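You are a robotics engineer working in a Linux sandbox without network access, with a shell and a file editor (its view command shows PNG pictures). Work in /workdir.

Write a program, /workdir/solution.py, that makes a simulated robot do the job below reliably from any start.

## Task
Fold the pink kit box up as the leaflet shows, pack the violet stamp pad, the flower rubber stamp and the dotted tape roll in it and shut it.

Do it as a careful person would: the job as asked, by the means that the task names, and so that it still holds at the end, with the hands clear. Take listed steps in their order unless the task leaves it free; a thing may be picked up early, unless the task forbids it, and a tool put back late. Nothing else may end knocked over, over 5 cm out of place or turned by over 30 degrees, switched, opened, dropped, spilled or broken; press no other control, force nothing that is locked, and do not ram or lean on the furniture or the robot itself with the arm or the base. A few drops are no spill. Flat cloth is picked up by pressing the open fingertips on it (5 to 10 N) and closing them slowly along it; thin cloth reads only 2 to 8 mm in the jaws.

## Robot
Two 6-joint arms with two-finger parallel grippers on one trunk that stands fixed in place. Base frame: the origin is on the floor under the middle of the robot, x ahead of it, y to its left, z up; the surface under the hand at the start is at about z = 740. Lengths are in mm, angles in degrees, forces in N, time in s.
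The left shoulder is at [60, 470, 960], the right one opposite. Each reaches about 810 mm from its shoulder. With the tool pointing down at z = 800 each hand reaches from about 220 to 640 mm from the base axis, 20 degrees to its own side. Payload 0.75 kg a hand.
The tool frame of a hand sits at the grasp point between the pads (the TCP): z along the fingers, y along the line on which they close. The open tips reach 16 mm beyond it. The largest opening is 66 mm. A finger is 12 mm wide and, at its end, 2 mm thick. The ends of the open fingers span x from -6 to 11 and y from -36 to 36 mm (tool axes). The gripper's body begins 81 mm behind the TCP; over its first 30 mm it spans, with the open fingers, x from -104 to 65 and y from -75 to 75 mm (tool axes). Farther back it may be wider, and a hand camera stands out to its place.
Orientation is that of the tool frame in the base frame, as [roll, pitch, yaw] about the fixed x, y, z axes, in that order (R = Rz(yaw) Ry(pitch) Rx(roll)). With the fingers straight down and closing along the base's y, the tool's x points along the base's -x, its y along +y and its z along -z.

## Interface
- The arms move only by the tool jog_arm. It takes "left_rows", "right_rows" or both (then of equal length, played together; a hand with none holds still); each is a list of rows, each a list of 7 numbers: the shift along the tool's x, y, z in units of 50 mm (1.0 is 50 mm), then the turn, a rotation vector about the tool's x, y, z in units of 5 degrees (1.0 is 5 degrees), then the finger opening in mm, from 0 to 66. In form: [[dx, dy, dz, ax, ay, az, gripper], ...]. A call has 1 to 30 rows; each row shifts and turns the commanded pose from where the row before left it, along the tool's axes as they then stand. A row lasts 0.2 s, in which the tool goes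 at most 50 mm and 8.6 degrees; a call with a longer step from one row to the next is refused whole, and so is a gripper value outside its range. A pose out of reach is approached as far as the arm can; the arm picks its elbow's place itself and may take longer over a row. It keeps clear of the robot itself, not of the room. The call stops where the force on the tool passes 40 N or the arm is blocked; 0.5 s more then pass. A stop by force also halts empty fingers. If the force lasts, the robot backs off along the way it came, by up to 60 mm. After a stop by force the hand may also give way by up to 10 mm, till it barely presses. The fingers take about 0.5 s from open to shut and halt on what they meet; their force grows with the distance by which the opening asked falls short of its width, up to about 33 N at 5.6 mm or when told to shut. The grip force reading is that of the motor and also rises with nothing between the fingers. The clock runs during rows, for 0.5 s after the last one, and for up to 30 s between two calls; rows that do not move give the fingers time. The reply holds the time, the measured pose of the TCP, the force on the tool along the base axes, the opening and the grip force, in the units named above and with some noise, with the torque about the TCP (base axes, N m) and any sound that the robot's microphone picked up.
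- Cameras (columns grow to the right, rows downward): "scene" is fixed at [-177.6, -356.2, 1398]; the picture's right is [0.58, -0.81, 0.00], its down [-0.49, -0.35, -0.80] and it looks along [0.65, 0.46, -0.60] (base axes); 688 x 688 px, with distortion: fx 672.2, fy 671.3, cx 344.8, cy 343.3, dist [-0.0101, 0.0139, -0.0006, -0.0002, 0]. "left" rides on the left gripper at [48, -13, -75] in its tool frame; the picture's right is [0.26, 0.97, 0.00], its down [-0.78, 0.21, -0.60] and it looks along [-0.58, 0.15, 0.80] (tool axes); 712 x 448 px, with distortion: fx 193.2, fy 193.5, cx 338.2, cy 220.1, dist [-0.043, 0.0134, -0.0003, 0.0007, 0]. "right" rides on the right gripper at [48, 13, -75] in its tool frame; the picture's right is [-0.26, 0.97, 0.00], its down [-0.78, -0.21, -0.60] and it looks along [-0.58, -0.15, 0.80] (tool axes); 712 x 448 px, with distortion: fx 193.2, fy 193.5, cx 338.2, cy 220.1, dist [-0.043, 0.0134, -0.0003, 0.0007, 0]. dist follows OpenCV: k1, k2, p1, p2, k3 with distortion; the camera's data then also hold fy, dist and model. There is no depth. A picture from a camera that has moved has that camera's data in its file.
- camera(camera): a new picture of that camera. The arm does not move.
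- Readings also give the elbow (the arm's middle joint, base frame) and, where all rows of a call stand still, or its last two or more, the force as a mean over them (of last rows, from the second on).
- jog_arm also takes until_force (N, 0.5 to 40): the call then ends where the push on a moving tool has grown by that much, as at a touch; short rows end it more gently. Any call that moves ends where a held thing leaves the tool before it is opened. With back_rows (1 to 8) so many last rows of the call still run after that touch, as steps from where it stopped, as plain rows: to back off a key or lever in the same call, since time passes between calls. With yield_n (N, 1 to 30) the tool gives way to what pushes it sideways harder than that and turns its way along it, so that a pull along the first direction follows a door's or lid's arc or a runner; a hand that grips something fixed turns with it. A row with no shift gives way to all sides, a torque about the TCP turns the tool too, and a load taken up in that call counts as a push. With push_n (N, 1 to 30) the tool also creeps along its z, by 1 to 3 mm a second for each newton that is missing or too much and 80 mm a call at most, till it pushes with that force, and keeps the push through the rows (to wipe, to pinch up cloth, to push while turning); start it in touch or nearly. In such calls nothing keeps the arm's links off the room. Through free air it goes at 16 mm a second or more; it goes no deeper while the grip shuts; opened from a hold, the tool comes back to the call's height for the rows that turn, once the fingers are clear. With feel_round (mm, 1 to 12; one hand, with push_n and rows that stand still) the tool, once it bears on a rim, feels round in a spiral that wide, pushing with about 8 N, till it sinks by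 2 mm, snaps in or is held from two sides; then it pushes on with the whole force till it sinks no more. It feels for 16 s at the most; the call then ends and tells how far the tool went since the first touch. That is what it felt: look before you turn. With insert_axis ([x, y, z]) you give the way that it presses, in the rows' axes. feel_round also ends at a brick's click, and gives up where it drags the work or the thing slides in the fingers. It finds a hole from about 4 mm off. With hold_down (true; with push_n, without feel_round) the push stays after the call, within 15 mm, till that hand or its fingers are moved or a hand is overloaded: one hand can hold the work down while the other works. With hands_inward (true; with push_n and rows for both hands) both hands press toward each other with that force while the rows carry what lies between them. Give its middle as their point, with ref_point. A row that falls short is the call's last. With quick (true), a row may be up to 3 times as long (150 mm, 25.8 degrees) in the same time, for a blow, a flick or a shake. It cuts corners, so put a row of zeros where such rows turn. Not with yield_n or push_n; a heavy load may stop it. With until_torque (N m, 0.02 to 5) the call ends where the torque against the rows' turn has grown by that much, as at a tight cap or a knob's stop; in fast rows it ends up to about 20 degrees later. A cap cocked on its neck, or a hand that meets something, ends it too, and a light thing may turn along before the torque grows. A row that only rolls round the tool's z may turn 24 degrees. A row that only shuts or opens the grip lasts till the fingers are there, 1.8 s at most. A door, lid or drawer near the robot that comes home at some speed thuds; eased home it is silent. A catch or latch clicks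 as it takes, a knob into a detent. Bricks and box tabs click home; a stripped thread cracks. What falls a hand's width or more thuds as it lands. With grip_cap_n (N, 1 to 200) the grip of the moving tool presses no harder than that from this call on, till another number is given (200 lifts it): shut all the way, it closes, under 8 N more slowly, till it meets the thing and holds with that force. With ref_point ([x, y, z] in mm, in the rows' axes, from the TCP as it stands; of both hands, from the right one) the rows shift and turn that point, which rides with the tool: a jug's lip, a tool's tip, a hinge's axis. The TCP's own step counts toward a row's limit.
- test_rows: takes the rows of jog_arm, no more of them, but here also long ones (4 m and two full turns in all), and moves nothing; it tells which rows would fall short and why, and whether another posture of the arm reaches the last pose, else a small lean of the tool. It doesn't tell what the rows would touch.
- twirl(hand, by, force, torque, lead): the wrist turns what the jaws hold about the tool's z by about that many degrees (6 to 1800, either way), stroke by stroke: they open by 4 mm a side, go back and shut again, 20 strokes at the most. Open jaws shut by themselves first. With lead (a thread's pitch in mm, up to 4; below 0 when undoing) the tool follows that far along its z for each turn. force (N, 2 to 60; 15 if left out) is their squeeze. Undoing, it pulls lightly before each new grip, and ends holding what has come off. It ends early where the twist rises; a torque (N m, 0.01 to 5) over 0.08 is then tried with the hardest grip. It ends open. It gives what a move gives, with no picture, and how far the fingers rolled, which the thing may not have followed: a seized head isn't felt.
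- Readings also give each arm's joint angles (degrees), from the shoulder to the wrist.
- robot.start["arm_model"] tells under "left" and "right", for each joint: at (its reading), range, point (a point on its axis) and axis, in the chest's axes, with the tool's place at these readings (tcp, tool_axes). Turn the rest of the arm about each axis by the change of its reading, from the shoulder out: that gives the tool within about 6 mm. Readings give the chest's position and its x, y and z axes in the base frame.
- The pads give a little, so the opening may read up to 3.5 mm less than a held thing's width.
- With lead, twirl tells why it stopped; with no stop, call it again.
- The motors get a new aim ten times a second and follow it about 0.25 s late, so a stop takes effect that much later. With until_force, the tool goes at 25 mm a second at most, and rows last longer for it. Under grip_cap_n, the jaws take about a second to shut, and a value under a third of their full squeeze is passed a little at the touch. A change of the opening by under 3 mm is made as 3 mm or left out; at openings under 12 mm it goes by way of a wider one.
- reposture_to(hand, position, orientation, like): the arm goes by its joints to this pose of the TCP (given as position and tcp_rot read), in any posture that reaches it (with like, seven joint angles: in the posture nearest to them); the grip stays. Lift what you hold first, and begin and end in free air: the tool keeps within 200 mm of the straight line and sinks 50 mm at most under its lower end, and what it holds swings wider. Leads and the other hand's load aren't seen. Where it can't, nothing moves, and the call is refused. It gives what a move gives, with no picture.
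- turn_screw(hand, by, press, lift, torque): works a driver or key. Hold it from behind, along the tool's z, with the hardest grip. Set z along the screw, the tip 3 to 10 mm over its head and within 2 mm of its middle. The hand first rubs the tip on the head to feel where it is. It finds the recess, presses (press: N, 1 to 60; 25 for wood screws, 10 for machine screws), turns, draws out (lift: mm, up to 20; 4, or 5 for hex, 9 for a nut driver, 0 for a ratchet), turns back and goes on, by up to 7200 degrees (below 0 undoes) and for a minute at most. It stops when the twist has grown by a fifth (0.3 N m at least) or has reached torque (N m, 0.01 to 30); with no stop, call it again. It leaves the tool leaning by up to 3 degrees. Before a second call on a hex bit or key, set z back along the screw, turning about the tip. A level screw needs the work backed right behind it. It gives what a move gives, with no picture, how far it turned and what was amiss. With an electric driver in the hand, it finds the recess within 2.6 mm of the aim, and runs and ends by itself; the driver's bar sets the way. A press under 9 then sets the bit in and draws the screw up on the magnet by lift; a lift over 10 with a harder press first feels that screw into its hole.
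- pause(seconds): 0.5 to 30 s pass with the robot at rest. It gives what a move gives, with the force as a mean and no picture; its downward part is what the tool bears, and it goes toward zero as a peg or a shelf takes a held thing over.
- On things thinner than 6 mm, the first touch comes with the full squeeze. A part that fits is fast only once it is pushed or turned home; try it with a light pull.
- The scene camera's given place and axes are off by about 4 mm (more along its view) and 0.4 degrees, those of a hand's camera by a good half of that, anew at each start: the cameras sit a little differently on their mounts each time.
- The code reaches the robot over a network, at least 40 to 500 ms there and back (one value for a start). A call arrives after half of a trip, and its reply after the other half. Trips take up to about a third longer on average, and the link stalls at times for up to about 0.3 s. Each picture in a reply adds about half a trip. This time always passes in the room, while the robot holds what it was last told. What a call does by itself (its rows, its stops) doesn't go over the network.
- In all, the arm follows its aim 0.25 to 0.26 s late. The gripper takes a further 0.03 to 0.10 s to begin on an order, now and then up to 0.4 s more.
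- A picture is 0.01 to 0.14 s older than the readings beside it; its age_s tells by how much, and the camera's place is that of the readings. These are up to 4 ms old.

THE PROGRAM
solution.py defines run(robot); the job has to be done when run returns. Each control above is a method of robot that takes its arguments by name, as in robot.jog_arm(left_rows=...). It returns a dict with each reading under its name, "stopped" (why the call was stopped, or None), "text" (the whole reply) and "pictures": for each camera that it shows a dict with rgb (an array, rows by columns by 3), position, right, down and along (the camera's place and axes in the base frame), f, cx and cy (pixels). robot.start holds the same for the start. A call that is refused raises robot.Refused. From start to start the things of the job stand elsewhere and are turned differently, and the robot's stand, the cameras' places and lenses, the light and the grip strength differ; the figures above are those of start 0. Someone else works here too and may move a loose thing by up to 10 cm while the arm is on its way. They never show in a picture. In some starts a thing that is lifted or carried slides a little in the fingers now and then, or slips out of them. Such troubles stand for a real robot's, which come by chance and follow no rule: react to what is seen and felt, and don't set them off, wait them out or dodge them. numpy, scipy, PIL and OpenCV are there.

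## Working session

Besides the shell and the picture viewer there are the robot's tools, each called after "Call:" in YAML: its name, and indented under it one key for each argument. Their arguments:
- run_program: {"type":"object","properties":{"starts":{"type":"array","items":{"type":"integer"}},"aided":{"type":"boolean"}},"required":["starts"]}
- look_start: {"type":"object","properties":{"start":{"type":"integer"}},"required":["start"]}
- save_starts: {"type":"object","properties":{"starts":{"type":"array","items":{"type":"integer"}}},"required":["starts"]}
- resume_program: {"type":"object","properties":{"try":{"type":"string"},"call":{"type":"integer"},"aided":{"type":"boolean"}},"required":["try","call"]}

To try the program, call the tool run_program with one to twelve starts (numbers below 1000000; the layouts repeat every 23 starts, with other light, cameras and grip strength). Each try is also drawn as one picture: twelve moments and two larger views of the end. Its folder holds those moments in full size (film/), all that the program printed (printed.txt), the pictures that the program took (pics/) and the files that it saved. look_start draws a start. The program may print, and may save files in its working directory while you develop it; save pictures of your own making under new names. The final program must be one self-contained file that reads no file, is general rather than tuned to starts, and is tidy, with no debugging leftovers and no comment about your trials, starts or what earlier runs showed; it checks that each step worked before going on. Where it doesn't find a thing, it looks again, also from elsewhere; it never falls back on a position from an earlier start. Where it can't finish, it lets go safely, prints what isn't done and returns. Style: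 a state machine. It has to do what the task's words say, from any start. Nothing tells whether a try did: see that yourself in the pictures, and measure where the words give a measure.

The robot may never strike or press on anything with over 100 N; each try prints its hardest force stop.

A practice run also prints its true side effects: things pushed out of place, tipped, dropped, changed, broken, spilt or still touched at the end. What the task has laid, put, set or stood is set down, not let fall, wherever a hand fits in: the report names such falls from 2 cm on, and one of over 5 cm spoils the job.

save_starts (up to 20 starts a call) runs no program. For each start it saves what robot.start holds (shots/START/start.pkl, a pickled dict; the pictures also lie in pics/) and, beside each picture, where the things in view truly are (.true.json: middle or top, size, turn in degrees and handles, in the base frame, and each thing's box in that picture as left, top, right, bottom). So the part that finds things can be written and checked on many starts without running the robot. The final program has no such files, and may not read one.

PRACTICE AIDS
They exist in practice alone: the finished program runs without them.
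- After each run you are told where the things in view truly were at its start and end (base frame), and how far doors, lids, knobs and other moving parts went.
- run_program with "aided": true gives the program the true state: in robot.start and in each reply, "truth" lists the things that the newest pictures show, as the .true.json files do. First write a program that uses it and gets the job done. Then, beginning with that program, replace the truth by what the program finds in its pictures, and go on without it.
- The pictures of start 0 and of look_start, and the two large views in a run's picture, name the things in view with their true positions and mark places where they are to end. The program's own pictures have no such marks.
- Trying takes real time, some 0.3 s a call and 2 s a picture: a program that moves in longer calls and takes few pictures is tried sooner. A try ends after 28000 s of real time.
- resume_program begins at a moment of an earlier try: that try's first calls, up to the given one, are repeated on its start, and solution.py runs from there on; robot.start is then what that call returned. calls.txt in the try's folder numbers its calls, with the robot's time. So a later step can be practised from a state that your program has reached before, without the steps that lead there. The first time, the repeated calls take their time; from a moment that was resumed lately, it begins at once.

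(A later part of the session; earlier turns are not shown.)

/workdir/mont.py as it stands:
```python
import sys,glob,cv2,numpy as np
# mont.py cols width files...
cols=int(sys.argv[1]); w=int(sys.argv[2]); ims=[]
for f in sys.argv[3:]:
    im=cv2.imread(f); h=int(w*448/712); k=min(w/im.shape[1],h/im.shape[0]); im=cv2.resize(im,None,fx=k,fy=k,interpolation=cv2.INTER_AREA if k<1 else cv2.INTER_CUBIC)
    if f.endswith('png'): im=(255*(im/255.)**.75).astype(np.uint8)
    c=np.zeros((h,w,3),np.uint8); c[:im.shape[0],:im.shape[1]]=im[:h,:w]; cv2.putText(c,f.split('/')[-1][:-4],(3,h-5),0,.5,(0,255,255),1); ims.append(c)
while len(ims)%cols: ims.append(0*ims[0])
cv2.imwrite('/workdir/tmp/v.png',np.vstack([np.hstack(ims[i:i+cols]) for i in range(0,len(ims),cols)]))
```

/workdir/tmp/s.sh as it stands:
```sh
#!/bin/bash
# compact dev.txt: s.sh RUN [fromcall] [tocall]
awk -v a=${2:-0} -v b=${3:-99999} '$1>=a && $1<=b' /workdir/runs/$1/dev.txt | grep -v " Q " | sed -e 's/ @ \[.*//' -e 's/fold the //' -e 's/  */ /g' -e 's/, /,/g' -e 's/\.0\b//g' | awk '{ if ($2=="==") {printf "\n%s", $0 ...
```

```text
truly, at the end (base frame, mm): pink kit box middle [394.0, -127.0, 741.0], turned -3.0 degrees; violet stamp pad middle [394.0, -123.0, 751.0], turned -92.0 degrees; pink kit box inside top [394.0, -126.0, 743.0], turned -3.0 degrees; flower rubber stamp middle [341.0, -124.0, 752.0], turned -93.0 degrees; dotted tape roll middle [446.0, -130.0, 752.0], turned -96.0 degrees; red swatch pad middle [295.0, 580.0, 752.0], turned -90.0 degrees; pink kit box wall top middle [390.0, -196.0, 791.0], turned to 80.8 degrees (shut 90.0, open 0.0); spine bar middle [351.0, 580.0, 751.0], turned -90.0 degrees; pink kit box front wall middle [390.0, -199.0, 766.0], turned to 89.5 degrees (shut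 90.0, open 0.0); pink kit box inner wall middle [391.0, -192.0, 767.0], turned to 98.2 degrees (shut 90.0, open 0.0); purple swatch pad middle [419.0, 580.0, 752.0], turned -90.0 degrees; slatted paper rest middle [410.0, 580.0, 744.0], turned -90.0 degrees; pink kit box lid flap middle [391.0, -187.0, 764.0], turned to 84.6 degrees (shut 90.0, open 0.0); pink kit box right front ear middle [453.0, -199.0, 766.0], turned to 89.6 degrees (shut 90.0, open 0.0); pink kit box left side middle [302.0, -123.0, 766.0], turned to 89.7 degrees (shut 90.0, open 0.0); pink kit box left lid wing middle [307.0, -118.0, 769.0], turned to 88.7 degrees (shut 90.0, open 0.0)
truly, parts that move: pink kit box left side turns from 90 (shut) to 0 (open) degrees: 0 at the start, 0 to 136.3 on the way, 89.7 at the end; pink kit box inner wall turns from 90 (shut) to 0 (open) degrees: -0 at the start, -0 to 109 on the way, 98.2 at the end; pink kit box left front ear turns from 90 (shut) to 0 (open) degrees: -0 at the start, -3.7 to 146.4 on the way, 89.6 at the end; pink kit box left back ear turns from 90 (shut) to 0 (open) degrees: 0 at the start, -3.7 to 146.7 on the way, 89.4 at the end; pink kit box wall top turns from 90 (shut) to 0 (open) degrees: -0 at the start, -0.1 to 98.1 on the way, 80.8 at the end; pink kit box front wall turns from 90 (shut) to 0 (open) degrees: -0 at the start, -0.1 to 90.5 on the way, 89.5 at the end; pink kit box back wall turns from 90 (shut) to 0 (open) degrees: -0 at the start, -0.7 to 90.5 on the way, 87.6 at the end; pink kit box left lid wing turns from 90 (shut) to 0 (open) degrees: 0 at the start, 0 to 151.5 on the way, 88.7 at the end
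The box is folded, packed and shut.

start 52: the program ran to its end; ended at 2228 s after 856 calls; force stops 0; side effects: none; picture: runs/060_start52/film.png
truly, at the start (base frame, mm): pink kit box middle [419.0, 54.0, 741.0], turned 22.0 degrees; violet stamp pad middle [342.0, -351.0, 748.0], turned -14.0 degrees; pink kit box inside top [418.0, 56.0, 743.0], turned 22.0 degrees; flower rubber stamp middle [475.0, -371.0, 749.0], turned 63.0 degrees; dotted tape roll middle [421.0, -194.0, 749.0], turned 96.0 degrees; pink kit box left side middle [311.0, 11.0, 741.0], turned to 0.0 degrees (shut 90.0, open 0.0); pink kit box left front ear middle [347.0, -80.0, 741.0], turned to -0.0 degrees (shut 90.0, open 0.0); pink kit box left back ear middle [275.0, 100.0, 741.0], turned to 0.0 degrees (shut 90.0, open 0.0); pink kit box front wall middle [455.0, -35.0, 741.0], turned to -0.0 degrees (shut 90.0, open 0.0); pink kit box back wall middle [383.0, 143.0, 741.0], turned to -0.0 degrees (shut 90.0, open 0.0); pink kit box wall top middle [465.0, -61.0, 741.0], turned to -0.0 degrees (shut 90.0, open 0.0); pink kit box inner wall middle [475.0, -87.0, 741.0], turned to -0.0 degrees (shut 90.0, open 0.0); pink kit box right side middle [526.0, 97.0, 741.0], turned to 0.0 degrees (shut 90.0, open 0.0); pink kit box left lid wing middle [250.0, 191.0, 741.0], turned to 0.0 degrees (shut 90.0, open 0.0); pink kit box lid middle [349.0, 228.0, 741.0], turned to -0.0 degrees (shut 90.0, open 0.0); pink kit box right front ear middle [563.0, 7.0, 741.0], turned to -0.0 degrees (shut 90.0, open 0.0)
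truly, at the end (base frame, mm): pink kit box middle [398.0, -114.0, 741.0], turned -3.0 degrees; violet stamp pad middle [396.0, -114.0, 751.0], turned -93.0 degrees; pink kit box inside top [398.0, -112.0, 743.0], turned -3.0 degrees; flower rubber stamp middle [350.0, -110.0, 752.0], turned 87.0 degrees; dotted tape roll middle [453.0, -114.0, 752.0], turned 96.0 degrees; red swatch pad middle [295.0, 530.0, 752.0], turned -90.0 degrees; spine bar middle [351.0, 530.0, 751.0], turned -90.0 degrees; purple swatch pad middle [419.0, 530.0, 752.0], turned -90.0 degrees; slatted paper rest middle [410.0, 530.0, 744.0], turned -90.0 degrees; pink kit box wall top middle [395.0, -182.0, 791.0], turned to 80.3 degrees (shut 90.0, open 0.0); pink kit box front wall middle [395.0, -186.0, 766.0], turned to 89.5 degrees (shut 90.0, open 0.0); pink kit box inner wall middle [395.0, -179.0, 768.0], turned to 98.7 degrees (shut 90.0, open 0.0); pink kit box lid flap middle [395.0, -174.0, 765.0], turned to 85.1 degrees (shut 90.0, open 0.0); orange swatch pad middle [497.0, 530.0, 752.0], turned -90.0 degrees; pink kit box right front ear middle [457.0, -185.0, 766.0], turned to 89.6 degrees (shut 90.0, open 0.0); pink kit box left side middle [307.0, -109.0, 766.0], turned to 89.7 degrees (shut 90.0, open 0.0)
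truly, parts that move: pink kit box left side turns from 90 (shut) to 0 (open) degrees: 0 at the start, 0 to 136.8 on the way, 89.7 at the end; pink kit box left front ear turns from 90 (shut) to 0 (open) degrees: -0 at the start, -4.7 to 147 on the way, 89.6 at the end; pink kit box left back ear turns from 90 (shut) to 0 (open) degrees: 0 at the start, -4.7 to 146.9 on the way, 89.4 at the end; pink kit box front wall turns from 90 (shut) to 0 (open) degrees: -0 at the start, -0.1 to 90.6 on the way, 89.5 at the end; pink kit box back wall turns from 90 (shut) to 0 (open) degrees: -0 at the start, -0.7 to 90.5 on the way, 87.6 at the end; pink kit box wall top turns from 90 (shut) to 0 (open) degrees: -0 at the start, -0.1 to 98.3 on the way, 80.3 at the end; pink kit box inner wall turns from 90 (shut) to 0 (open) degrees: -0 at the start, -0 to 108.8 on the way, 98.7 at the end; pink kit box right side turns from 90 (shut) to 0 (open) degrees: 0 at the start, 0 to 134.2 on the way, 89.7 at the end
The box is folded, packed and shut.

start 53: the program ran to its end; ended at 2156 s after 854 calls; force stops 0; side effects: none; picture: runs/060_start53/film.png
truly, at the start (base frame, mm): pink kit box middle [388.0, 61.0, 741.0], turned -24.0 degrees; violet stamp pad middle [584.0, -258.0, 748.0], turned 163.0 degrees; pink kit box inside top [389.0, 62.0, 743.0], turned -24.0 degrees; flower rubber stamp middle [446.0, -246.0, 749.0], turned -15.0 degrees; dotted tape roll middle [315.0, -192.0, 749.0], turned -94.0 degrees; pink kit box left side middle [282.0, 107.0, 741.0], turned to 0.0 degrees (shut 90.0, open 0.0); pink kit box front wall middle [350.0, -27.0, 741.0], turned to -0.0 degrees (shut 90.0, open 0.0); pink kit box left front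 ear middle [243.0, 18.0, 741.0], turned to -0.0 degrees (shut 90.0, open 0.0); pink kit box back wall middle [426.0, 149.0, 741.0], turned to -0.0 degrees (shut 90.0, open 0.0); pink kit box wall top middle [339.0, -53.0, 741.0], turned to -0.0 degrees (shut 90.0, open 0.0); pink kit box left back ear middle [320.0, 195.0, 741.0], turned to 0.0 degrees (shut 90.0, open 0.0); pink kit box inner wall middle [328.0, -78.0, 741.0], turned to -0.0 degrees (shut 90.0, open 0.0); pink kit box right side middle [495.0, 15.0, 741.0], turned to 0.0 degrees (shut 90.0, open 0.0); pink kit box right front ear middle [456.0, -75.0, 741.0], turned to -0.0 degrees (shut 90.0, open 0.0); pink kit box right back ear middle [533.0, 102.0, 741.0], turned to 0.0 degrees (shut 90.0, open 0.0); pink kit box lid middle [463.0, 233.0, 741.0], turned to -0.0 degrees (shut 90.0, open 0.0)
truly, at the end (base frame, mm): pink kit box middle [402.0, -114.0, 741.0], turned -2.0 degrees; violet stamp pad middle [398.0, -99.0, 751.0], turned -92.0 degrees; pink kit box inside top [402.0, -112.0, 743.0], turned -2.0 degrees; flower rubber stamp middle [353.0, -109.0, 752.0], turned -92.0 degrees; dotted tape roll middle [459.0, -115.0, 752.0], turned -99.0 degrees; red swatch pad middle [295.0, 580.0, 752.0], turned -90.0 degrees; spine bar middle [351.0, 580.0, 751.0], turned -90.0 degrees; pink kit box wall top middle [399.0, -182.0, 791.0], turned to 80.9 degrees (shut 90.0, open 0.0); purple swatch pad middle [419.0, 580.0, 752.0], turned -90.0 degrees; pink kit box front wall middle [399.0, -186.0, 766.0], turned to 89.5 degrees (shut 90.0, open 0.0); slatted paper rest middle [410.0, 580.0, 744.0], turned -90.0 degrees; pink kit box inner wall middle [399.0, -178.0, 767.0], turned to 98.2 degrees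 (shut 90.0, open 0.0); pink kit box lid flap middle [399.0, -174.0, 764.0], turned to 84.5 degrees (shut 90.0, open 0.0); pink kit box right front ear middle [461.0, -185.0, 766.0], turned to 89.6 degrees (shut 90.0, open 0.0); pink kit box left side middle [310.0, -110.0, 766.0], turned to 89.7 degrees (shut 90.0, open 0.0); pink kit box left lid wing middle [315.0, -105.0, 769.0], turned to 89.6 degrees (shut 90.0, open 0.0)
truly, parts that move: pink kit box left side turns from 90 (shut) to 0 (open) degrees: 0 at the start, 0 to 137.4 on the way, 89.7 at the end; pink kit box front wall turns from 90 (shut) to 0 (open) degrees: -0 at the start, -0.1 to 90.6 on the way, 89.5 at the end; pink kit box left front ear turns from 90 (shut) to 0 (open) degrees: -0 at the start, -5.9 to 146.8 on the way, 89.6 at the end; pink kit box back wall turns from 90 (shut) to 0 (open) degrees: -0 at the start, -0.7 to 90.5 on the way, 87.6 at the end; pink kit box wall top turns from 90 (shut) to 0 (open) degrees: -0 at the start, -0.1 to 97.9 on the way, 80.9 at the end; pink kit box left back ear turns from 90 (shut) to 0 (open) degrees: 0 at the start, -5.9 to 147.1 on the way, 89.4 at the end; pink kit box inner wall turns from 90 (shut) to 0 (open) degrees: -0 at the start, -0 to 108.1 on the way, 98.2 at the end; pink kit box right side turns from 90 (shut) to 0 (open) degrees: 0 at the start, 0 to 134 on the way, 89.7 at the end
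The box is folded, packed and shut.

start 57: the program ran to its end; ended at 2075 s after 894 calls; force stops 0; side effects: none; picture: runs/060_start57/film.png
truly, at the start (base frame, mm): pink kit box middle [479.0, 168.0, 741.0], turned -19.0 degrees; violet stamp pad middle [498.0, -130.0, 748.0], turned -95.0 degrees; pink kit box inside top [480.0, 170.0, 743.0], turned -19.0 degrees; flower rubber stamp middle [318.0, -84.0, 749.0], turned -134.0 degrees; dotted tape roll middle [600.0, -32.0, 749.0], turned 99.0 degrees; pink kit box inner wall middle [431.0, 25.0, 741.0], turned to 0.0 degrees (shut 90.0, open 0.0); pink kit box wall top middle [439.0, 50.0, 741.0], turned to -0.0 degrees (shut 90.0, open 0.0); pink kit box left side middle [369.0, 205.0, 741.0], turned to 0.0 degrees (shut 90.0, open 0.0); pink kit box left back ear middle [400.0, 296.0, 741.0], turned to 0.0 degrees (shut 90.0, open 0.0); pink kit box front wall middle [448.0, 77.0, 741.0], turned to -0.0 degrees (shut 90.0, open 0.0); pink kit box left front ear middle [338.0, 113.0, 741.0], turned to -0.0 degrees (shut 90.0, open 0.0); pink kit box right front ear middle [558.0, 39.0, 741.0], turned to -0.0 degrees (shut 90.0, open 0.0); pink kit box back wall middle [510.0, 259.0, 741.0], turned to -0.0 degrees (shut 90.0, open 0.0); pink kit box left lid wing middle [440.0, 382.0, 741.0], turned to 0.0 degrees (shut 90.0, open 0.0); pink kit box lid middle [539.0, 346.0, 741.0], turned to 0.0 degrees (shut 90.0, open 0.0); pink kit box right side middle [589.0, 131.0, 741.0], turned to 0.0 degrees (shut 90.0, open 0.0)
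truly, at the end (base frame, mm): pink kit box middle [399.0, -96.0, 741.0], turned -5.0 degrees; violet stamp pad middle [395.0, -92.0, 751.0], turned -101.0 degrees; pink kit box inside top [400.0, -94.0, 743.0], turned -5.0 degrees; flower rubber stamp middle [344.0, -90.0, 752.0], turned 175.0 degrees; dotted tape roll middle [445.0, -102.0, 752.0], turned 64.0 degrees; red swatch pad middle [345.0, 580.0, 752.0], turned -90.0 degrees; spine bar middle [401.0, 580.0, 751.0], turned -90.0 degrees; pink kit box wall top middle [393.0, -164.0, 791.0], turned to 80.3 degrees (shut 90.0, open 0.0); pink kit box left front ear middle [331.0, -159.0, 766.0], turned to 89.6 degrees (shut 90.0, open 0.0); pink kit box front wall middle [393.0, -168.0, 766.0], turned to 89.5 degrees (shut 90.0, open 0.0); pink kit box inner wall middle [394.0, -160.0, 768.0], turned to 98.7 degrees (shut 90.0, open 0.0); pink kit box lid flap middle [394.0, -156.0, 766.0], turned to 85.4 degrees (shut 90.0, open 0.0); purple swatch pad middle [469.0, 580.0, 752.0], turned -90.0 degrees; slatted paper rest middle [460.0, 580.0, 744.0], turned -90.0 degrees; spacing quad middle [293.0, -679.0, 749.0], turned -90.0 degrees; poster letter h middle [215.0, -679.0, 752.0], turned -90.0 degrees
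truly, parts that move: pink kit box inner wall turns from 90 (shut) to 0 (open) degrees: 0 at the start, 0 to 109.2 on the way, 98.7 at the end; pink kit box wall top turns from 90 (shut) to 0 (open) degrees: -0 at the start, -0.1 to 98.5 on the way, 80.3 at the end; pink kit box left side turns from 90 (shut) to 0 (open) degrees: 0 at the start, 0 to 136.6 on the way, 89.7 at the end; pink kit box left back ear turns from 90 (shut) to 0 (open) degrees: 0 at the start, -4.4 to 146.9 on the way, 89.4 at the end; pink kit box front wall turns from 90 (shut) to 0 (open) degrees: -0 at the start, -0.1 to 90.6 on the way, 89.5 at the end; pink kit box left front ear turns from 90 (shut) to 0 (open) degrees: -0 at the start, -4.4 to 146.7 on the way, 89.6 at the end; pink kit box right front ear turns from 90 (shut) to 0 (open) degrees: -0 at the start, -0.9 to 128.8 on the way, 89.6 at the end; pink kit box back wall turns from 90 (shut) to 0 (open) degrees: -0 at the start, -0.7 to 90.5 on the way, 87.7 at the end
Not done: shut the lid

start 59: the program ran to its end; ended at 2590 s after 1061 calls; force stops 0; side effects: none; picture: runs/060_start59/film.png
truly, at the start (base frame, mm): pink kit box middle [428.0, 183.0, 741.0], turned 145.0 degrees; violet stamp pad middle [335.0, -175.0, 748.0], turned 166.0 degrees; pink kit box inside top [427.0, 182.0, 743.0], turned 145.0 degrees; flower rubber stamp middle [525.0, -268.0, 749.0], turned 137.0 degrees; dotted tape roll middle [439.0, -157.0, 749.0], turned 105.0 degrees; pink kit box back wall middle [373.0, 104.0, 741.0], turned to -0.0 degrees (shut 90.0, open 0.0); pink kit box lid flap middle [271.0, -41.0, 741.0], turned to 0.0 degrees (shut 90.0, open 0.0); pink kit box right back ear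 middle [278.0, 171.0, 741.0], turned to 0.0 degrees (shut 90.0, open 0.0); pink kit box lid middle [321.0, 30.0, 741.0], turned to 0.0 degrees (shut 90.0, open 0.0); pink kit box right lid wing middle [232.0, 88.0, 741.0], turned to 0.0 degrees (shut 90.0, open 0.0); pink kit box left lid wing middle [405.0, -33.0, 741.0], turned to 0.0 degrees (shut 90.0, open 0.0); pink kit box right side middle [332.0, 250.0, 741.0], turned to 0.0 degrees (shut 90.0, open 0.0); pink kit box left back ear middle [468.0, 39.0, 741.0], turned to 0.0 degrees (shut 90.0, open 0.0); pink kit box left side middle [523.0, 117.0, 741.0], turned to 0.0 degrees (shut 90.0, open 0.0); pink kit box front wall middle [483.0, 262.0, 741.0], turned to -0.0 degrees (shut 90.0, open 0.0); pink kit box right front ear middle [388.0, 330.0, 741.0], turned to -0.0 degrees (shut 90.0, open 0.0)
truly, at the end (base frame, mm): pink kit box middle [388.0, -113.0, 741.0], turned -1.0 degrees; violet stamp pad middle [387.0, -119.0, 751.0], turned 89.0 degrees; pink kit box inside top [388.0, -111.0, 743.0], turned -1.0 degrees; flower rubber stamp middle [334.0, -112.0, 752.0], turned -91.0 degrees; dotted tape roll middle [444.0, -112.0, 752.0], turned 105.0 degrees; red swatch pad middle [295.0, 580.0, 752.0], turned -90.0 degrees; spine bar middle [351.0, 580.0, 751.0], turned -90.0 degrees; pink kit box wall top middle [387.0, -181.0, 791.0], turned to 80.7 degrees (shut 90.0, open 0.0); pink kit box left front ear middle [325.0, -180.0, 766.0], turned to 89.6 degrees (shut 90.0, open 0.0); pink kit box front wall middle [387.0, -184.0, 766.0], turned to 89.5 degrees (shut 90.0, open 0.0); purple swatch pad middle [419.0, 580.0, 752.0], turned -90.0 degrees; pink kit box inner wall middle [387.0, -177.0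, 767.0], turned to 98.3 degrees (shut 90.0, open 0.0); slatted paper rest middle [410.0, 580.0, 744.0], turned -90.0 degrees; pink kit box lid flap middle [387.0, -173.0, 764.0], turned to 84.7 degrees (shut 90.0, open 0.0); pink kit box left side middle [296.0, -111.0, 766.0], turned to 89.8 degrees (shut 90.0, open 0.0); pink kit box left lid wing middle [301.0, -107.0, 769.0], turned to 88.9 degrees (shut 90.0, open 0.0)
truly, parts that move: pink kit box back wall turns from 90 (shut) to 0 (open) degrees: -0 at the start, -0.7 to 90.5 on the way, 87.6 at the end; pink kit box lid flap turns from 90 (shut) to 0 (open) degrees: 0 at the start, 0 to 133 on the way, 84.7 at the end; pink kit box right back ear turns from 90 (shut) to 0 (open) degrees: 0 at the start, -1.3 to 146.9 on the way, 89.4 at the end; pink kit box lid turns from 90 (shut) to 0 (open) degrees: 0 at the start, -0.5 to 95.3 on the way, 95 at the end; pink kit box right lid wing turns from 90 (shut) to 0 (open) degrees: 0 at the start, 0 to 157.3 on the way, 93.6 at the end; pink kit box left lid wing turns from 90 (shut) to 0 (open) degrees: 0 at the start, 0 to 151.4 on the way, 88.9 at the end; pink kit box right side turns from 90 (shut) to 0 (open) degrees: 0 at the start, 0 to 134.6 on the way, 89.8 at the end; pink kit box left back ear turns from 90 (shut) to 0 (open) degrees: 0 at the start, -3.5 to 146.6 on the way, 89.4 at the end
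The box is folded, packed and shut.

start 61: the program ran to its end; ended at 1393 s after 603 calls; force stops 0; side effects: none; picture: runs/060_start61/film.png
truly, at the start (base frame, mm): pink kit box middle [465.0, 154.0, 741.0], turned 1.0 degrees; violet stamp pad middle [375.0, -139.0, 748.0], turned -142.0 degrees; pink kit box inside top [465.0, 156.0, 743.0], turned 1.0 degrees; flower rubber stamp middle [532.0, -222.0, 749.0], turned -42.0 degrees; dotted tape roll middle [605.0, -101.0, 749.0], turned -45.0 degrees; pink kit box left side middle [348.0, 152.0, 741.0], turned to 0.0 degrees (shut 90.0, open 0.0); pink kit box left front ear middle [350.0, 54.0, 741.0], turned to -0.0 degrees (shut 90.0, open 0.0); pink kit box left back ear middle [347.0, 248.0, 741.0], turned to 0.0 degrees (shut 90.0, open 0.0); pink kit box front wall middle [466.0, 58.0, 741.0], turned to -0.0 degrees (shut 90.0, open 0.0); pink kit box back wall middle [463.0, 250.0, 741.0], turned to -0.0 degrees (shut 90.0, open 0.0); pink kit box wall top middle [467.0, 30.0, 741.0], turned to -0.0 degrees (shut 90.0, open 0.0); pink kit box inner wall middle [467.0, 2.0, 741.0], turned to -0.0 degrees (shut 90.0, open 0.0); pink kit box left lid wing middle [356.0, 342.0, 741.0], turned to 0.0 degrees (shut 90.0, open 0.0); pink kit box lid middle [461.0, 341.0, 741.0], turned to -0.0 degrees (shut 90.0, open 0.0); pink kit box right side middle [581.0, 156.0, 741.0], turned to 0.0 degrees (shut 90.0, open 0.0); pink kit box right front ear middle [582.0, 59.0, 741.0], turned to -0.0 degrees (shut 90.0, open 0.0)
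truly, at the end (base frame, mm): pink kit box middle [322.0, -364.0, 742.0], turned 14.0 degrees; violet stamp pad middle [537.0, -333.0, 748.0], turned 179.0 degrees; pink kit box inside top [321.0, -363.0, 743.0], turned 14.0 degrees; flower rubber stamp middle [532.0, -222.0, 749.0], turned -42.0 degrees; dotted tape roll middle [605.0, -101.0, 749.0], turned -45.0 degrees; pink kit box inner wall middle [343.0, -454.0, 793.0], turned to 70.7 degrees (shut 90.0, open 0.0); pink kit box left front ear middle [273.0, -448.0, 770.0], turned to 87.0 degrees (shut 90.0, open 0.0); pink kit box left side middle [229.0, -387.0, 766.0], turned to 80.7 degrees (shut 90.0, open 0.0); pink kit box left back ear middle [239.0, -313.0, 770.0], turned to 87.3 degrees (shut 90.0, open 0.0); pink kit box front wall middle [343.0, -452.0, 757.0], turned to 39.3 degrees (shut 90.0, open 0.0); pink kit box right back ear middle [372.0, -280.0, 771.0], turned to 86.4 degrees (shut 90.0, open 0.0); pink kit box right side middle [415.0, -342.0, 766.0], turned to 79.5 degrees (shut 90.0, open 0.0); pink kit box back wall middle [299.0, -271.0, 742.0], turned to -0.1 degrees (shut 90.0, open 0.0); poster letter h middle [265.0, -629.0, 752.0], turned -90.0 degrees; pink kit box lid middle [278.0, -182.0, 741.0], turned to 0.1 degrees (shut 90.0, open 0.0); pink kit box left lid wing middle [174.0, -204.0, 742.0], turned to 0.0 degrees (shut 90.0, open 0.0)
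truly, parts that move: pink kit box left side turns from 90 (shut) to 0 (open) degrees: 0 at the start, 0 to 135.7 on the way, 80.7 at the end; pink kit box left front ear turns from 90 (shut) to 0 (open) degrees: -0 at the start, -2.6 to 146.1 on the way, 87 at the end; pink kit box left back ear turns from 90 (shut) to 0 (open) degrees: 0 at the start, -2.6 to 147.8 on the way, 87.3 at the end; pink kit box front wall turns from 90 (shut) to 0 (open) degrees: -0 at the start, -0.1 to 91.1 on the way, 39.3 at the end; pink kit box back wall turns from 90 (shut) to 0 (open) degrees: -0 at the start, -1 to 2 on the way, -0.1 at the end; pink kit box wall top turns from 90 (shut) to 0 (open) degrees: -0 at the start, -0 to 60.7 on the way, 34 at the end; pink kit box inner wall turns from 90 (shut) to 0 (open) degrees: -0 at the start, -0 to 122.1 on the way, 70.7 at the end; pink kit box left lid wing turns from 90 (shut) to 0 (open) degrees: 0 at the start, 0 to 0.1 on the way, 0 at the end
Not done: fold the front, fold the left wing, fold the right wing, fold the flap, raise the back wall, pack the items, shut the lid

start 43: the program ran to its end; ended at 2073 s after 854 calls; force stops 0; side effects: none; picture: runs/060_start43/film.png
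truly, at the start (base frame, mm): pink kit box middle [359.0, 28.0, 741.0], turned -5.0 degrees; violet stamp pad middle [281.0, -230.0, 748.0], turned -71.0 degrees; pink kit box inside top [359.0, 29.0, 743.0], turned -5.0 degrees; flower rubber stamp middle [435.0, -236.0, 749.0], turned 83.0 degrees; dotted tape roll middle [391.0, -381.0, 749.0], turned 99.0 degrees; pink kit box left front ear middle [234.0, -59.0, 741.0], turned to -0.0 degrees (shut 90.0, open 0.0); pink kit box front wall middle [350.0, -68.0, 741.0], turned to -0.0 degrees (shut 90.0, open 0.0); pink kit box left side middle [243.0, 38.0, 741.0], turned to 0.0 degrees (shut 90.0, open 0.0); pink kit box wall top middle [347.0, -96.0, 741.0], turned to -0.0 degrees (shut 90.0, open 0.0); pink kit box inner wall middle [345.0, -123.0, 741.0], turned to -0.0 degrees (shut 90.0, open 0.0); pink kit box left back ear middle [253.0, 134.0, 741.0], turned to 0.0 degrees (shut 90.0, open 0.0); pink kit box back wall middle [368.0, 123.0, 741.0], turned to -0.0 degrees (shut 90.0, open 0.0); pink kit box right front ear middle [465.0, -80.0, 741.0], turned to -0.0 degrees (shut 90.0, open 0.0); pink kit box right side middle [475.0, 17.0, 741.0], turned to 0.0 degrees (shut 90.0, open 0.0); pink kit box right back ear middle [483.0, 112.0, 741.0], turned to 0.0 degrees (shut 90.0, open 0.0); pink kit box left lid wing middle [272.0, 227.0, 741.0], turned to 0.0 degrees (shut 90.0, open 0.0)
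truly, at the end (base frame, mm): pink kit box middle [383.0, -118.0, 741.0], turned -4.0 degrees; violet stamp pad middle [383.0, -115.0, 751.0], turned -93.0 degrees; pink kit box inside top [383.0, -117.0, 743.0], turned -4.0 degrees; flower rubber stamp middle [329.0, -114.0, 752.0], turned -4.0 degrees; dotted tape roll middle [438.0, -119.0, 752.0], turned 97.0 degrees; red swatch pad middle [295.0, 530.0, 752.0], turned -90.0 degrees; spine bar middle [351.0, 530.0, 751.0], turned -90.0 degrees; pink kit box wall top middle [379.0, -187.0, 791.0], turned to 80.0 degrees (shut 90.0, open 0.0); pink kit box left front ear middle [317.0, -183.0, 766.0], turned to 89.6 degrees (shut 90.0, open 0.0); purple swatch pad middle [419.0, 530.0, 752.0], turned -90.0 degrees; slatted paper rest middle [410.0, 530.0, 744.0], turned -90.0 degrees; pink kit box front wall middle [378.0, -190.0, 766.0], turned to 89.5 degrees (shut 90.0, open 0.0); pink kit box inner wall middle [379.0, -183.0, 768.0], turned to 99.0 degrees (shut 90.0, open 0.0); pink kit box lid flap middle [379.0, -178.0, 764.0], turned to 84.8 degrees (shut 90.0, open 0.0); orange swatch pad middle [497.0, 530.0, 752.0], turned -90.0 degrees; pink kit box left side middle [292.0, -112.0, 766.0], turned to 90.0 degrees (shut 90.0, open 0.0)
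truly, parts that move: pink kit box left front ear turns from 90 (shut) to 0 (open) degrees: -0 at the start, -2.4 to 147.4 on the way, 89.6 at the end; pink kit box front wall turns from 90 (shut) to 0 (open) degrees: -0 at the start, -0.1 to 90.5 on the way, 89.5 at the end; pink kit box left side turns from 90 (shut) to 0 (open) degrees: 0 at the start, 0 to 134.8 on the way, 90 at the end; pink kit box wall top turns from 90 (shut) to 0 (open) degrees: -0 at the start, -0.1 to 98.5 on the way, 80 at the end; pink kit box inner wall turns from 90 (shut) to 0 (open) degrees: -0 at the start, -0 to 108.6 on the way, 99 at the end; pink kit box left back ear turns from 90 (shut) to 0 (open) degrees: 0 at the start, -1.7 to 146.5 on the way, 89.4 at the end; pink kit box back wall turns from 90 (shut) to 0 (open) degrees: -0 at the start, -0.7 to 90.5 on the way, 87.6 at the end; pink kit box right front ear turns from 90 (shut) to 0 (open) degrees: -0 at the start, -0 to 128.9 on the way, 89.6 at the end
The box is folded, packed and shut.
```

```bash
cd /workdir; W=1200 tmp/s.sh 060_start47; W=1500 tmp/s.sh 060_start61 | tail -7; W=900 tmp/s.sh 060_start57 | tail -6; for s in 46 48 49 50 51 52 53 59 43; do echo -n "$s: "; grep -h "TROUBLE\|STOP" runs/060_start$s/dev.txt | cut -c1-90 | tr '\n' ';'; W=400 tmp/s.sh 060_start$s | tail -1 | cut -d'|' -f3-; done
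```

```text
0 == survey 0 |4 fit left 0.39 |6 fit left 0 |8 fit left 0.52 |10 fit left 0 |12 fit left 0.11 |12 TROUBLE survey: the box is not to be found
13 == survey 30 |15 fit left 0 |17 fit left 0 |19 fit left 0.48 |21 fit left 0 |23 fit left 0 |23 TROUBLE survey: the box is not to be found
24 == survey 51 |28 fit left 0.1 |30 fit left 0.39 |32 fit left 0.01 |36 fit left 0.51 |38 fit left 0.24 |40 fit left 0.1 |42 fit left 0.59 |44 fit left 0.64 |46 fit left 0.32 |48 fit left 0.13 |48 TROUBLE survey: the box is not to be found
49 == survey 103 |53 fit left 0.27 |55 fit left 0.13 |57 fit left 0 |59 fit left 0.16 |61 fit left 0.34 |63 fit left 0.02 |63 TROUBLE survey: the box is not to be found
64 == survey 134 |66 fit left 0.18 |68 fit left 0.03 |70 fit left 0.59 |72 fit left 0.28 |74 fit left 0.41 |74 TROUBLE survey: the box is not to be found
307 == right front ear 751 | [411,107,0] rfe 1/-0 rs 80/79.8 |338 fit left 0.68 | [396,-67,-3] (395,-69,-4) |364 fit right 0.65 | [398,-65,-1] rfe 78/77.3 rs 83/80.1
364 == left front ear 892 |366 fit right 0.69 | [399,-65,-2] lfe 0/-1.1 ls 81/80.7 |392 fit right 0.6 | [398,-65,-2] lfe 87/87.4 ls 83/81.2
392 == front 982 | [397,-64,-2] wt -1/-0 |414 pry | [400,-58,-1] wt 15/3.8 |422 fit left 0.54 |458 TROUBLE front: a fingertip found nothing to press on
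463 == front 1119 |464 heard: thud | [327,-365,13] fw 2/None iw 80/70.6 |471 fit right 0.15 |471 fit right 0.46 |475 fit right 0.17 |475 fit right 0.13 |481 fit right 0.48 |481 fit right 0.4 |483 TROUBLE front: the box does not look as it should
484 == front 1169 |488 fit right 0.17 |488 fit right 0.34 |492 fit right 0.44 |492 fit right 0.46 |498 fit right 0.5 |498 fit right 0.42 | [327,-370,13] wt 0/33.1 |511 fit right 0.28 |511 TROUBLE front: the box is not where it was
519 == front 1235 |523 fit right 0.2 |523 fit right 0.4 |527 fit right 0.49 |527 fit right 0.42 |533 fit right 0.51 |533 fit right 0.44 | [328,-369,14] wt 0/34.1 |548 moved stamp pad None [ 540. -324.] |554 fit left 0.67 |560 fit right 0.06 |560 TROUBLE front: the box is not where it was
568 == front 1324 |572 fit right 0.17 |572 fit right 0.38 |576 fit right 0.48 |576 fit right 0.44 |582 fit right 0.51 |582 fit right 0.42 | [327,-367,14] wt 0/34.1 |587 fit left 0.68 |595 fit right 0.06 |595 TROUBLE front: the box is not where it was
700 == pack the items 1664 | [395,-71,-3] (399,-70,-4) |704 item? stamp pad 0.13 [ 534. -320. 175.] 17 ([533,-318,748],180,0) |704 item? tape roll 0.36 [596. -34. 0.] 18 ([600,-32,749],99,0) |720 moved stamp pad None [396. -69.] | [395,-71,-3] (399,-70,-4) |741 moved rubber stamp None [342. -65.] | [396,-69,-4] (401,-67,-4) |751 tight carry the tape roll ['right','210','30','175.8779563404182'] -0.06 |755 tight carry the tape roll ['right','210','30','175.8779563404182'] -0.06 |765 moved tape roll None [450. -71.] | [396,-69,-4] (401,-67,-4) |770 item? tape roll 0.35 [446. -70. 0.] 18 ([448,-67,752],65,0)
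770 == shut the lid 1814 | [396,-71,-4] l 0/0.4 bw 43/43.8 | [395,-99,-4] l 90/95.2 bw 91/87.6 |813 REPRESS |822 TROUBLE shut the lid: a fingertip found nothing to press on
826 == shut the lid 1954 | [394,-99,-4] l 90/95.2 bw 91/87.6 |830 REPRESS |839 TROUBLE shut the lid: a fingertip found nothing to press on
843 == shut the lid 1985 | [394,-99,-4] l 90/94.7 bw 91/87.6 |847 REPRESS |856 TROUBLE shut the lid: a fingertip found nothing to press on
860 == shut the lid 2015 | [393,-99,-4] l 90/94.7 bw 91/87.6 |864 REPRESS |873 TROUBLE shut the lid: a fingertip found nothing to press on
877 == shut the lid 2045 | [394,-99,-4] l 90/94.8 bw 91/87.6 |881 REPRESS |890 TROUBLE shut the lid: a fingertip found nothing to press on
46: 65 TROUBLE place the blank: the rubber stamp is not in the fingers @ ['bring_to', 'clear_t; [399,-119,1] l 91/95.2 bw 85/87.6 |855 REPRESS | [398,-119,1] l 91/95.2 bw 85/87.6
48: 718 TROUBLE pack the items: the stamp pad is not in the fingers @ ['pack', 'g', 'move_item; [403,-88,-3] l 92/95.2 bw 85/87.6 |828 REPRESS | [403,-88,-3] l 91/95.2 bw 85/87.6
49: 804 fit right 0.58 | [391,-109,-1] l 92/94.7 bw 86/87.6 |837 REPRESS | [391,-109,-1] l 91/95.1 bw 85/87.6
50: 424 STOP stopped in row 6 (right hand): the held thing left the tool; the comma; [402,-121,0] l 88/94.4 bw 86/87.6 | [401,-122,0] l 90/95 bw 86/87.6 |832 REPRESS | [400,-123,0] l 90/95.2 bw 85/87.6
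51: 61 TROUBLE place the blank: the rubber stamp is not where it was @ ['bring_to', 'clear_the;787 fit right 0.66 | [390,-125,-2] l 92/94.8 bw 85/87.6 |821 REPRESS | [390,-125,-2] l 91/95.1 bw 84/87.6
52: 50 TROUBLE place the blank: the stamp pad is not in the fingers @ ['bring_to', 'clear_the_;784 fit right 0.7 | [404,-115,-2] l 89/94.9 bw 85/87.6 | [403,-116,-2] l 90/95.2 bw 85/87.6 |837 REPRESS | [403,-116,-2] l 91/94.6 bw 85/87.6
53: 425 STOP stopped in row 2 (right hand): the held thing left the tool; the comma;426 STOP stopped in row 5 (right hand): the held thing left the tool; the comma;698 TROUBLE pack the items: the stamp pad is not in the fingers @ ['pack', 'g', 'move_item;710 TROUBLE pack the items: there is no way to carry the stamp pad @ ['pack', 'g', 'move_i;721 TROUBLE pack the items: there is no way to carry the stamp pad @ ['pack', 'g', 'move_i; [396,-113,-3] l 91/95.2 bw 89/87.6 |832 REPRESS | [399,-114,-3] l 90/95.2 bw 90/87.6
59:  [395,-107,0] l 92/94.1 bw 88/87.5 |1039 REPRESS | [395,-109,0] l 91/95 bw 86/87.6
43: 463 STOP stopped in row 6 (right hand): the held thing left the tool; the comma;800 fit right 0.63 | [394,-117,-3] l 91/92.9 bw 89/87.5 |832 REPRESS | [397,-118,-3] l 90/95 bw 91/87.6
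```

```bash
cd /workdir; python3 mont.py 2 712 runs/060_start47/v0004.jpg runs/060_start47/v0008.jpg runs/060_start47/c0004.jpg runs/060_start47/c0008.jpg
```

```text
(no output)
```

View /workdir/tmp/v.png

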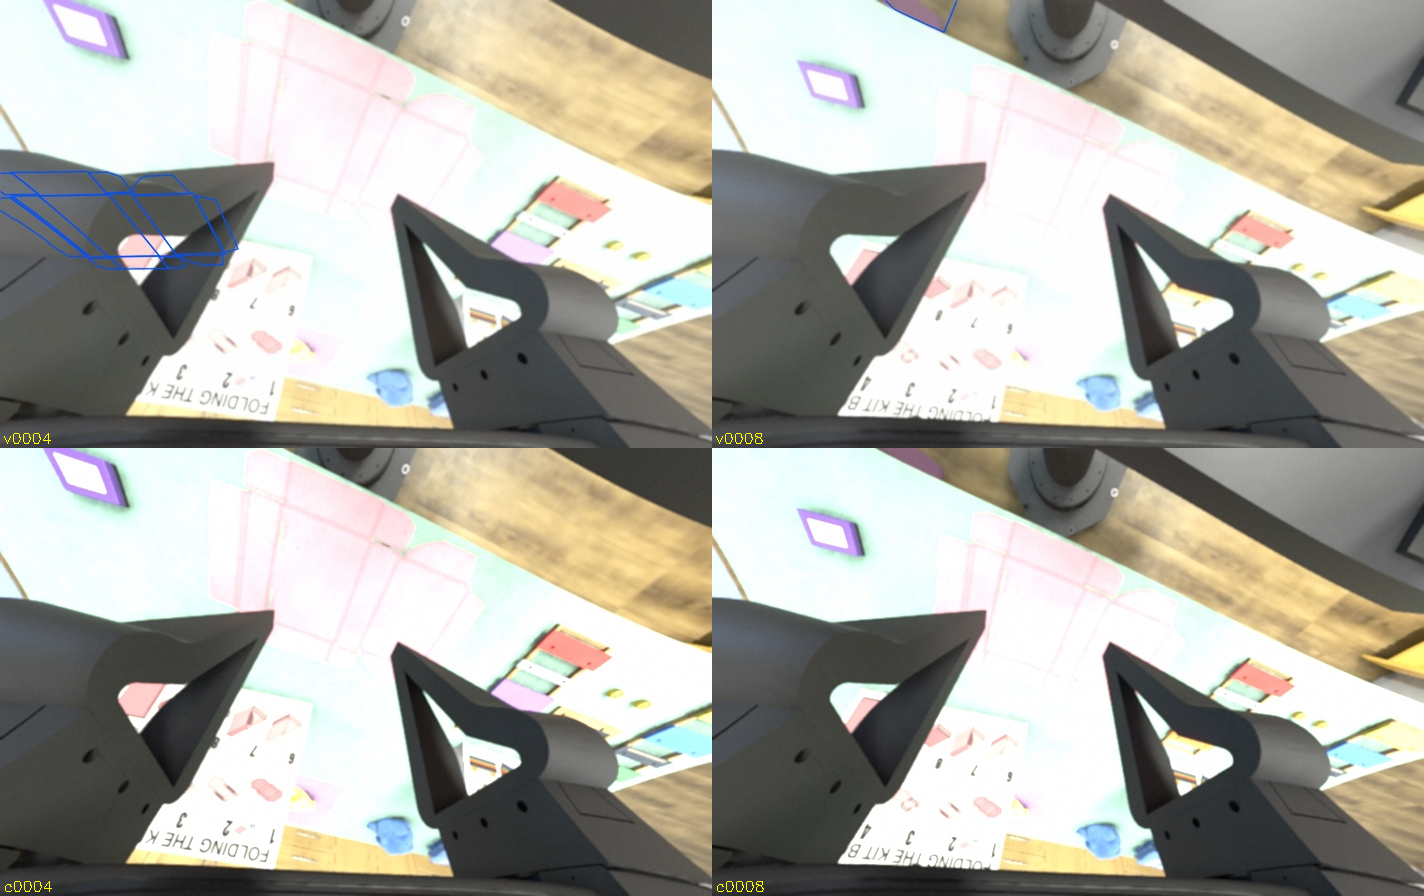

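```bash
cd /workdir; ls runs/060_start47/pics | head -5; ls runs/060_start47/c0*.jpg | wc -l; python3 mont.py 3 470 runs/060_start47/pics/000_*.png runs/060_start47/c0006.jpg runs/060_start47/c0010.jpg runs/060_start47/c0012.jpg runs/060_start47/c0034.jpg runs/060_start47/c0036.jpg runs/060_start47/c0044.jpg; cat runs/060_start47/pics/000_left.json | head -c 700; ls shots | wc -l
```

```text
000_left.json
000_left.png
000_right.json
000_right.png
000_scene.json
34
{"position": [292.7, 83.3, 1067.7], "right": [-0.2511, 0.9677, 0.0225], "down": [0.7852, 0.19, 0.5894], "along": [0.5661, 0.1657, -0.8075], "f": 193.2, "cx": 338.2, "cy": 220.1, "fy": 193.5, "dist": [-0.043, 0.0134, -0.0003, 0.0007, 0], "model": "radial", "age_s": 0.043}40
```

View /workdir/tmp/v.png

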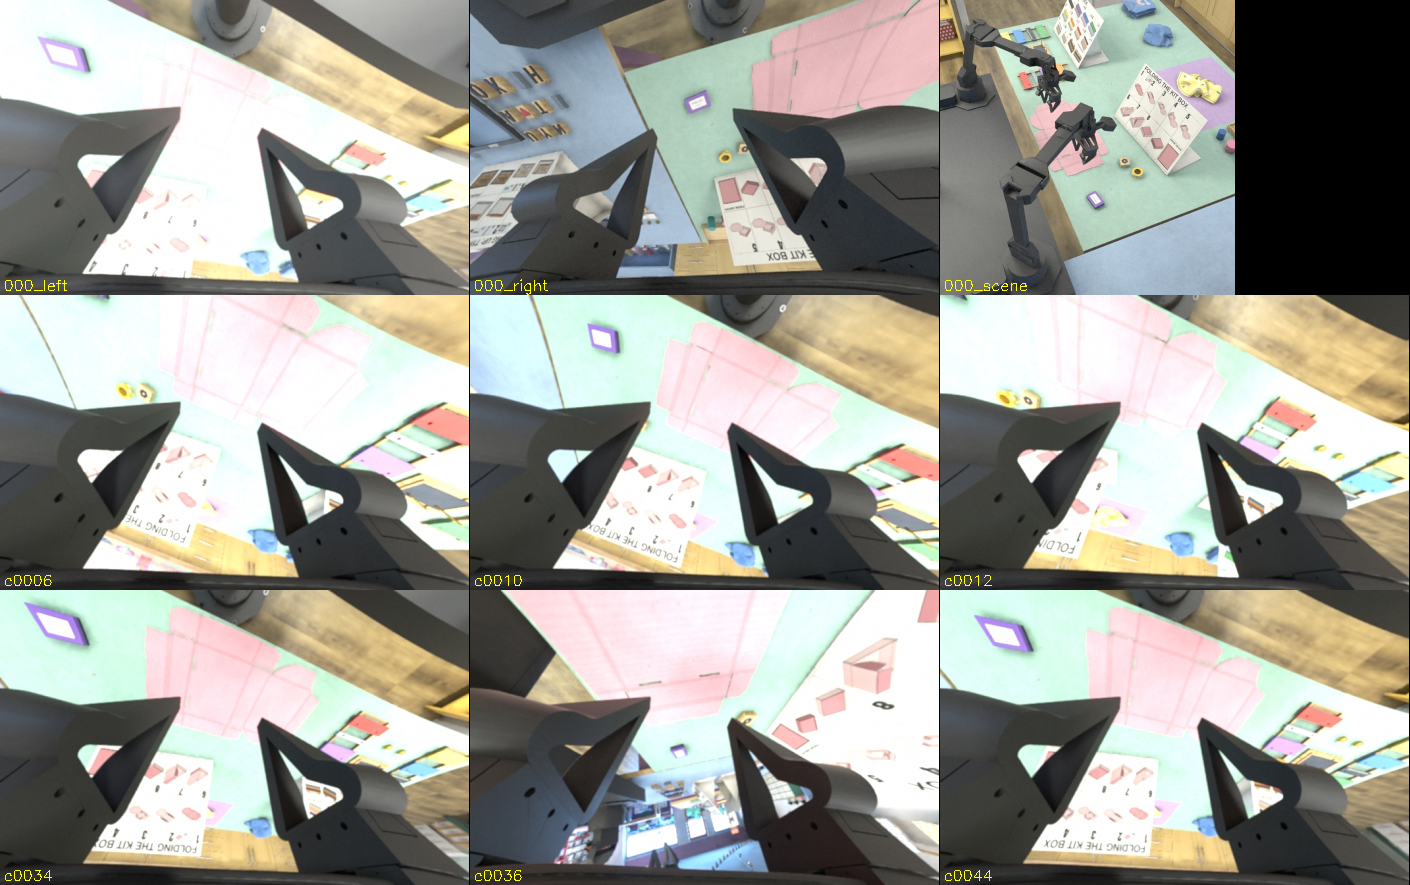

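Call:
save_starts:
  starts: [200,201,202,203,204,205,206,207,208,209,210,211,212,213,214,215,216,217,218,219]

```text
shots/200: start.pkl, pics/000_scene.true.json, pics/000_right.true.json, pics/000_left.true.json
shots/201: start.pkl, pics/000_scene.true.json, pics/000_right.true.json, pics/000_left.true.json
shots/202: start.pkl, pics/000_scene.true.json, pics/000_right.true.json, pics/000_left.true.json
shots/203: start.pkl, pics/000_scene.true.json, pics/000_right.true.json, pics/000_left.true.json
shots/204: start.pkl, pics/000_scene.true.json, pics/000_right.true.json, pics/000_left.true.json
shots/205: start.pkl, pics/000_scene.true.json, pics/000_right.true.json, pics/000_left.true.json
shots/206: start.pkl, pics/000_scene.true.json, pics/000_right.true.json, pics/000_left.true.json
shots/207: start.pkl, pics/000_scene.true.json, pics/000_right.true.json, pics/000_left.true.json
shots/208: start.pkl, pics/000_scene.true.json, pics/000_right.true.json, pics/000_left.true.json
shots/209: start.pkl, pics/000_scene.true.json, pics/000_right.true.json, pics/000_left.true.json
shots/210: start.pkl, pics/000_scene.true.json, pics/000_right.true.json, pics/000_left.true.json
shots/211: start.pkl, pics/000_scene.true.json, pics/000_right.true.json, pics/000_left.true.json
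shots/212: start.pkl, pics/000_scene.true.json, pics/000_right.true.json, pics/000_left.true.json
shots/213: start.pkl, pics/000_scene.true.json, pics/000_right.true.json, pics/000_left.true.json
shots/214: start.pkl, pics/000_scene.true.json, pics/000_right.true.json, pics/000_left.true.json
shots/215: start.pkl, pics/000_scene.true.json, pics/000_right.true.json, pics/000_left.true.json
shots/216: start.pkl, pics/000_scene.true.json, pics/000_right.true.json, pics/000_left.true.json
shots/217: start.pkl, pics/000_scene.true.json, pics/000_right.true.json, pics/000_left.true.json
shots/218: start.pkl, pics/000_scene.true.json, pics/000_right.true.json, pics/000_left.true.json
shots/219: start.pkl, pics/000_scene.true.json, pics/000_right.true.json, pics/000_left.true.json
```

Call:
save_starts:
  starts: [220,221,222,223,224,225,226,227,228,229,230,231,232,233,234,235,236,237,238,239]

```text
shots/220: start.pkl, pics/000_scene.true.json, pics/000_right.true.json, pics/000_left.true.json
shots/221: start.pkl, pics/000_scene.true.json, pics/000_right.true.json, pics/000_left.true.json
shots/222: start.pkl, pics/000_scene.true.json, pics/000_right.true.json, pics/000_left.true.json
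shots/223: start.pkl, pics/000_scene.true.json, pics/000_right.true.json, pics/000_left.true.json
shots/224: start.pkl, pics/000_scene.true.json, pics/000_right.true.json, pics/000_left.true.json
shots/225: start.pkl, pics/000_scene.true.json, pics/000_right.true.json, pics/000_left.true.json
shots/226: start.pkl, pics/000_scene.true.json, pics/000_right.true.json, pics/000_left.true.json
shots/227: start.pkl, pics/000_scene.true.json, pics/000_right.true.json, pics/000_left.true.json
shots/228: start.pkl, pics/000_scene.true.json, pics/000_right.true.json, pics/000_left.true.json
shots/229: start.pkl, pics/000_scene.true.json, pics/000_right.true.json, pics/000_left.true.json
shots/230: start.pkl, pics/000_scene.true.json, pics/000_right.true.json, pics/000_left.true.json
shots/231: start.pkl, pics/000_scene.true.json, pics/000_right.true.json, pics/000_left.true.json
shots/232: start.pkl, pics/000_scene.true.json, pics/000_right.true.json, pics/000_left.true.json
shots/233: start.pkl, pics/000_scene.true.json, pics/000_right.true.json, pics/000_left.true.json
shots/234: start.pkl, pics/000_scene.true.json, pics/000_right.true.json, pics/000_left.true.json
shots/235: start.pkl, pics/000_scene.true.json, pics/000_right.true.json, pics/000_left.true.json
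shots/236: start.pkl, pics/000_scene.true.json, pics/000_right.true.json, pics/000_left.true.json
shots/237: start.pkl, pics/000_scene.true.json, pics/000_right.true.json, pics/000_left.true.json
shots/238: start.pkl, pics/000_scene.true.json, pics/000_right.true.json, pics/000_left.true.json
shots/239: start.pkl, pics/000_scene.true.json, pics/000_right.true.json, pics/000_left.true.json
```

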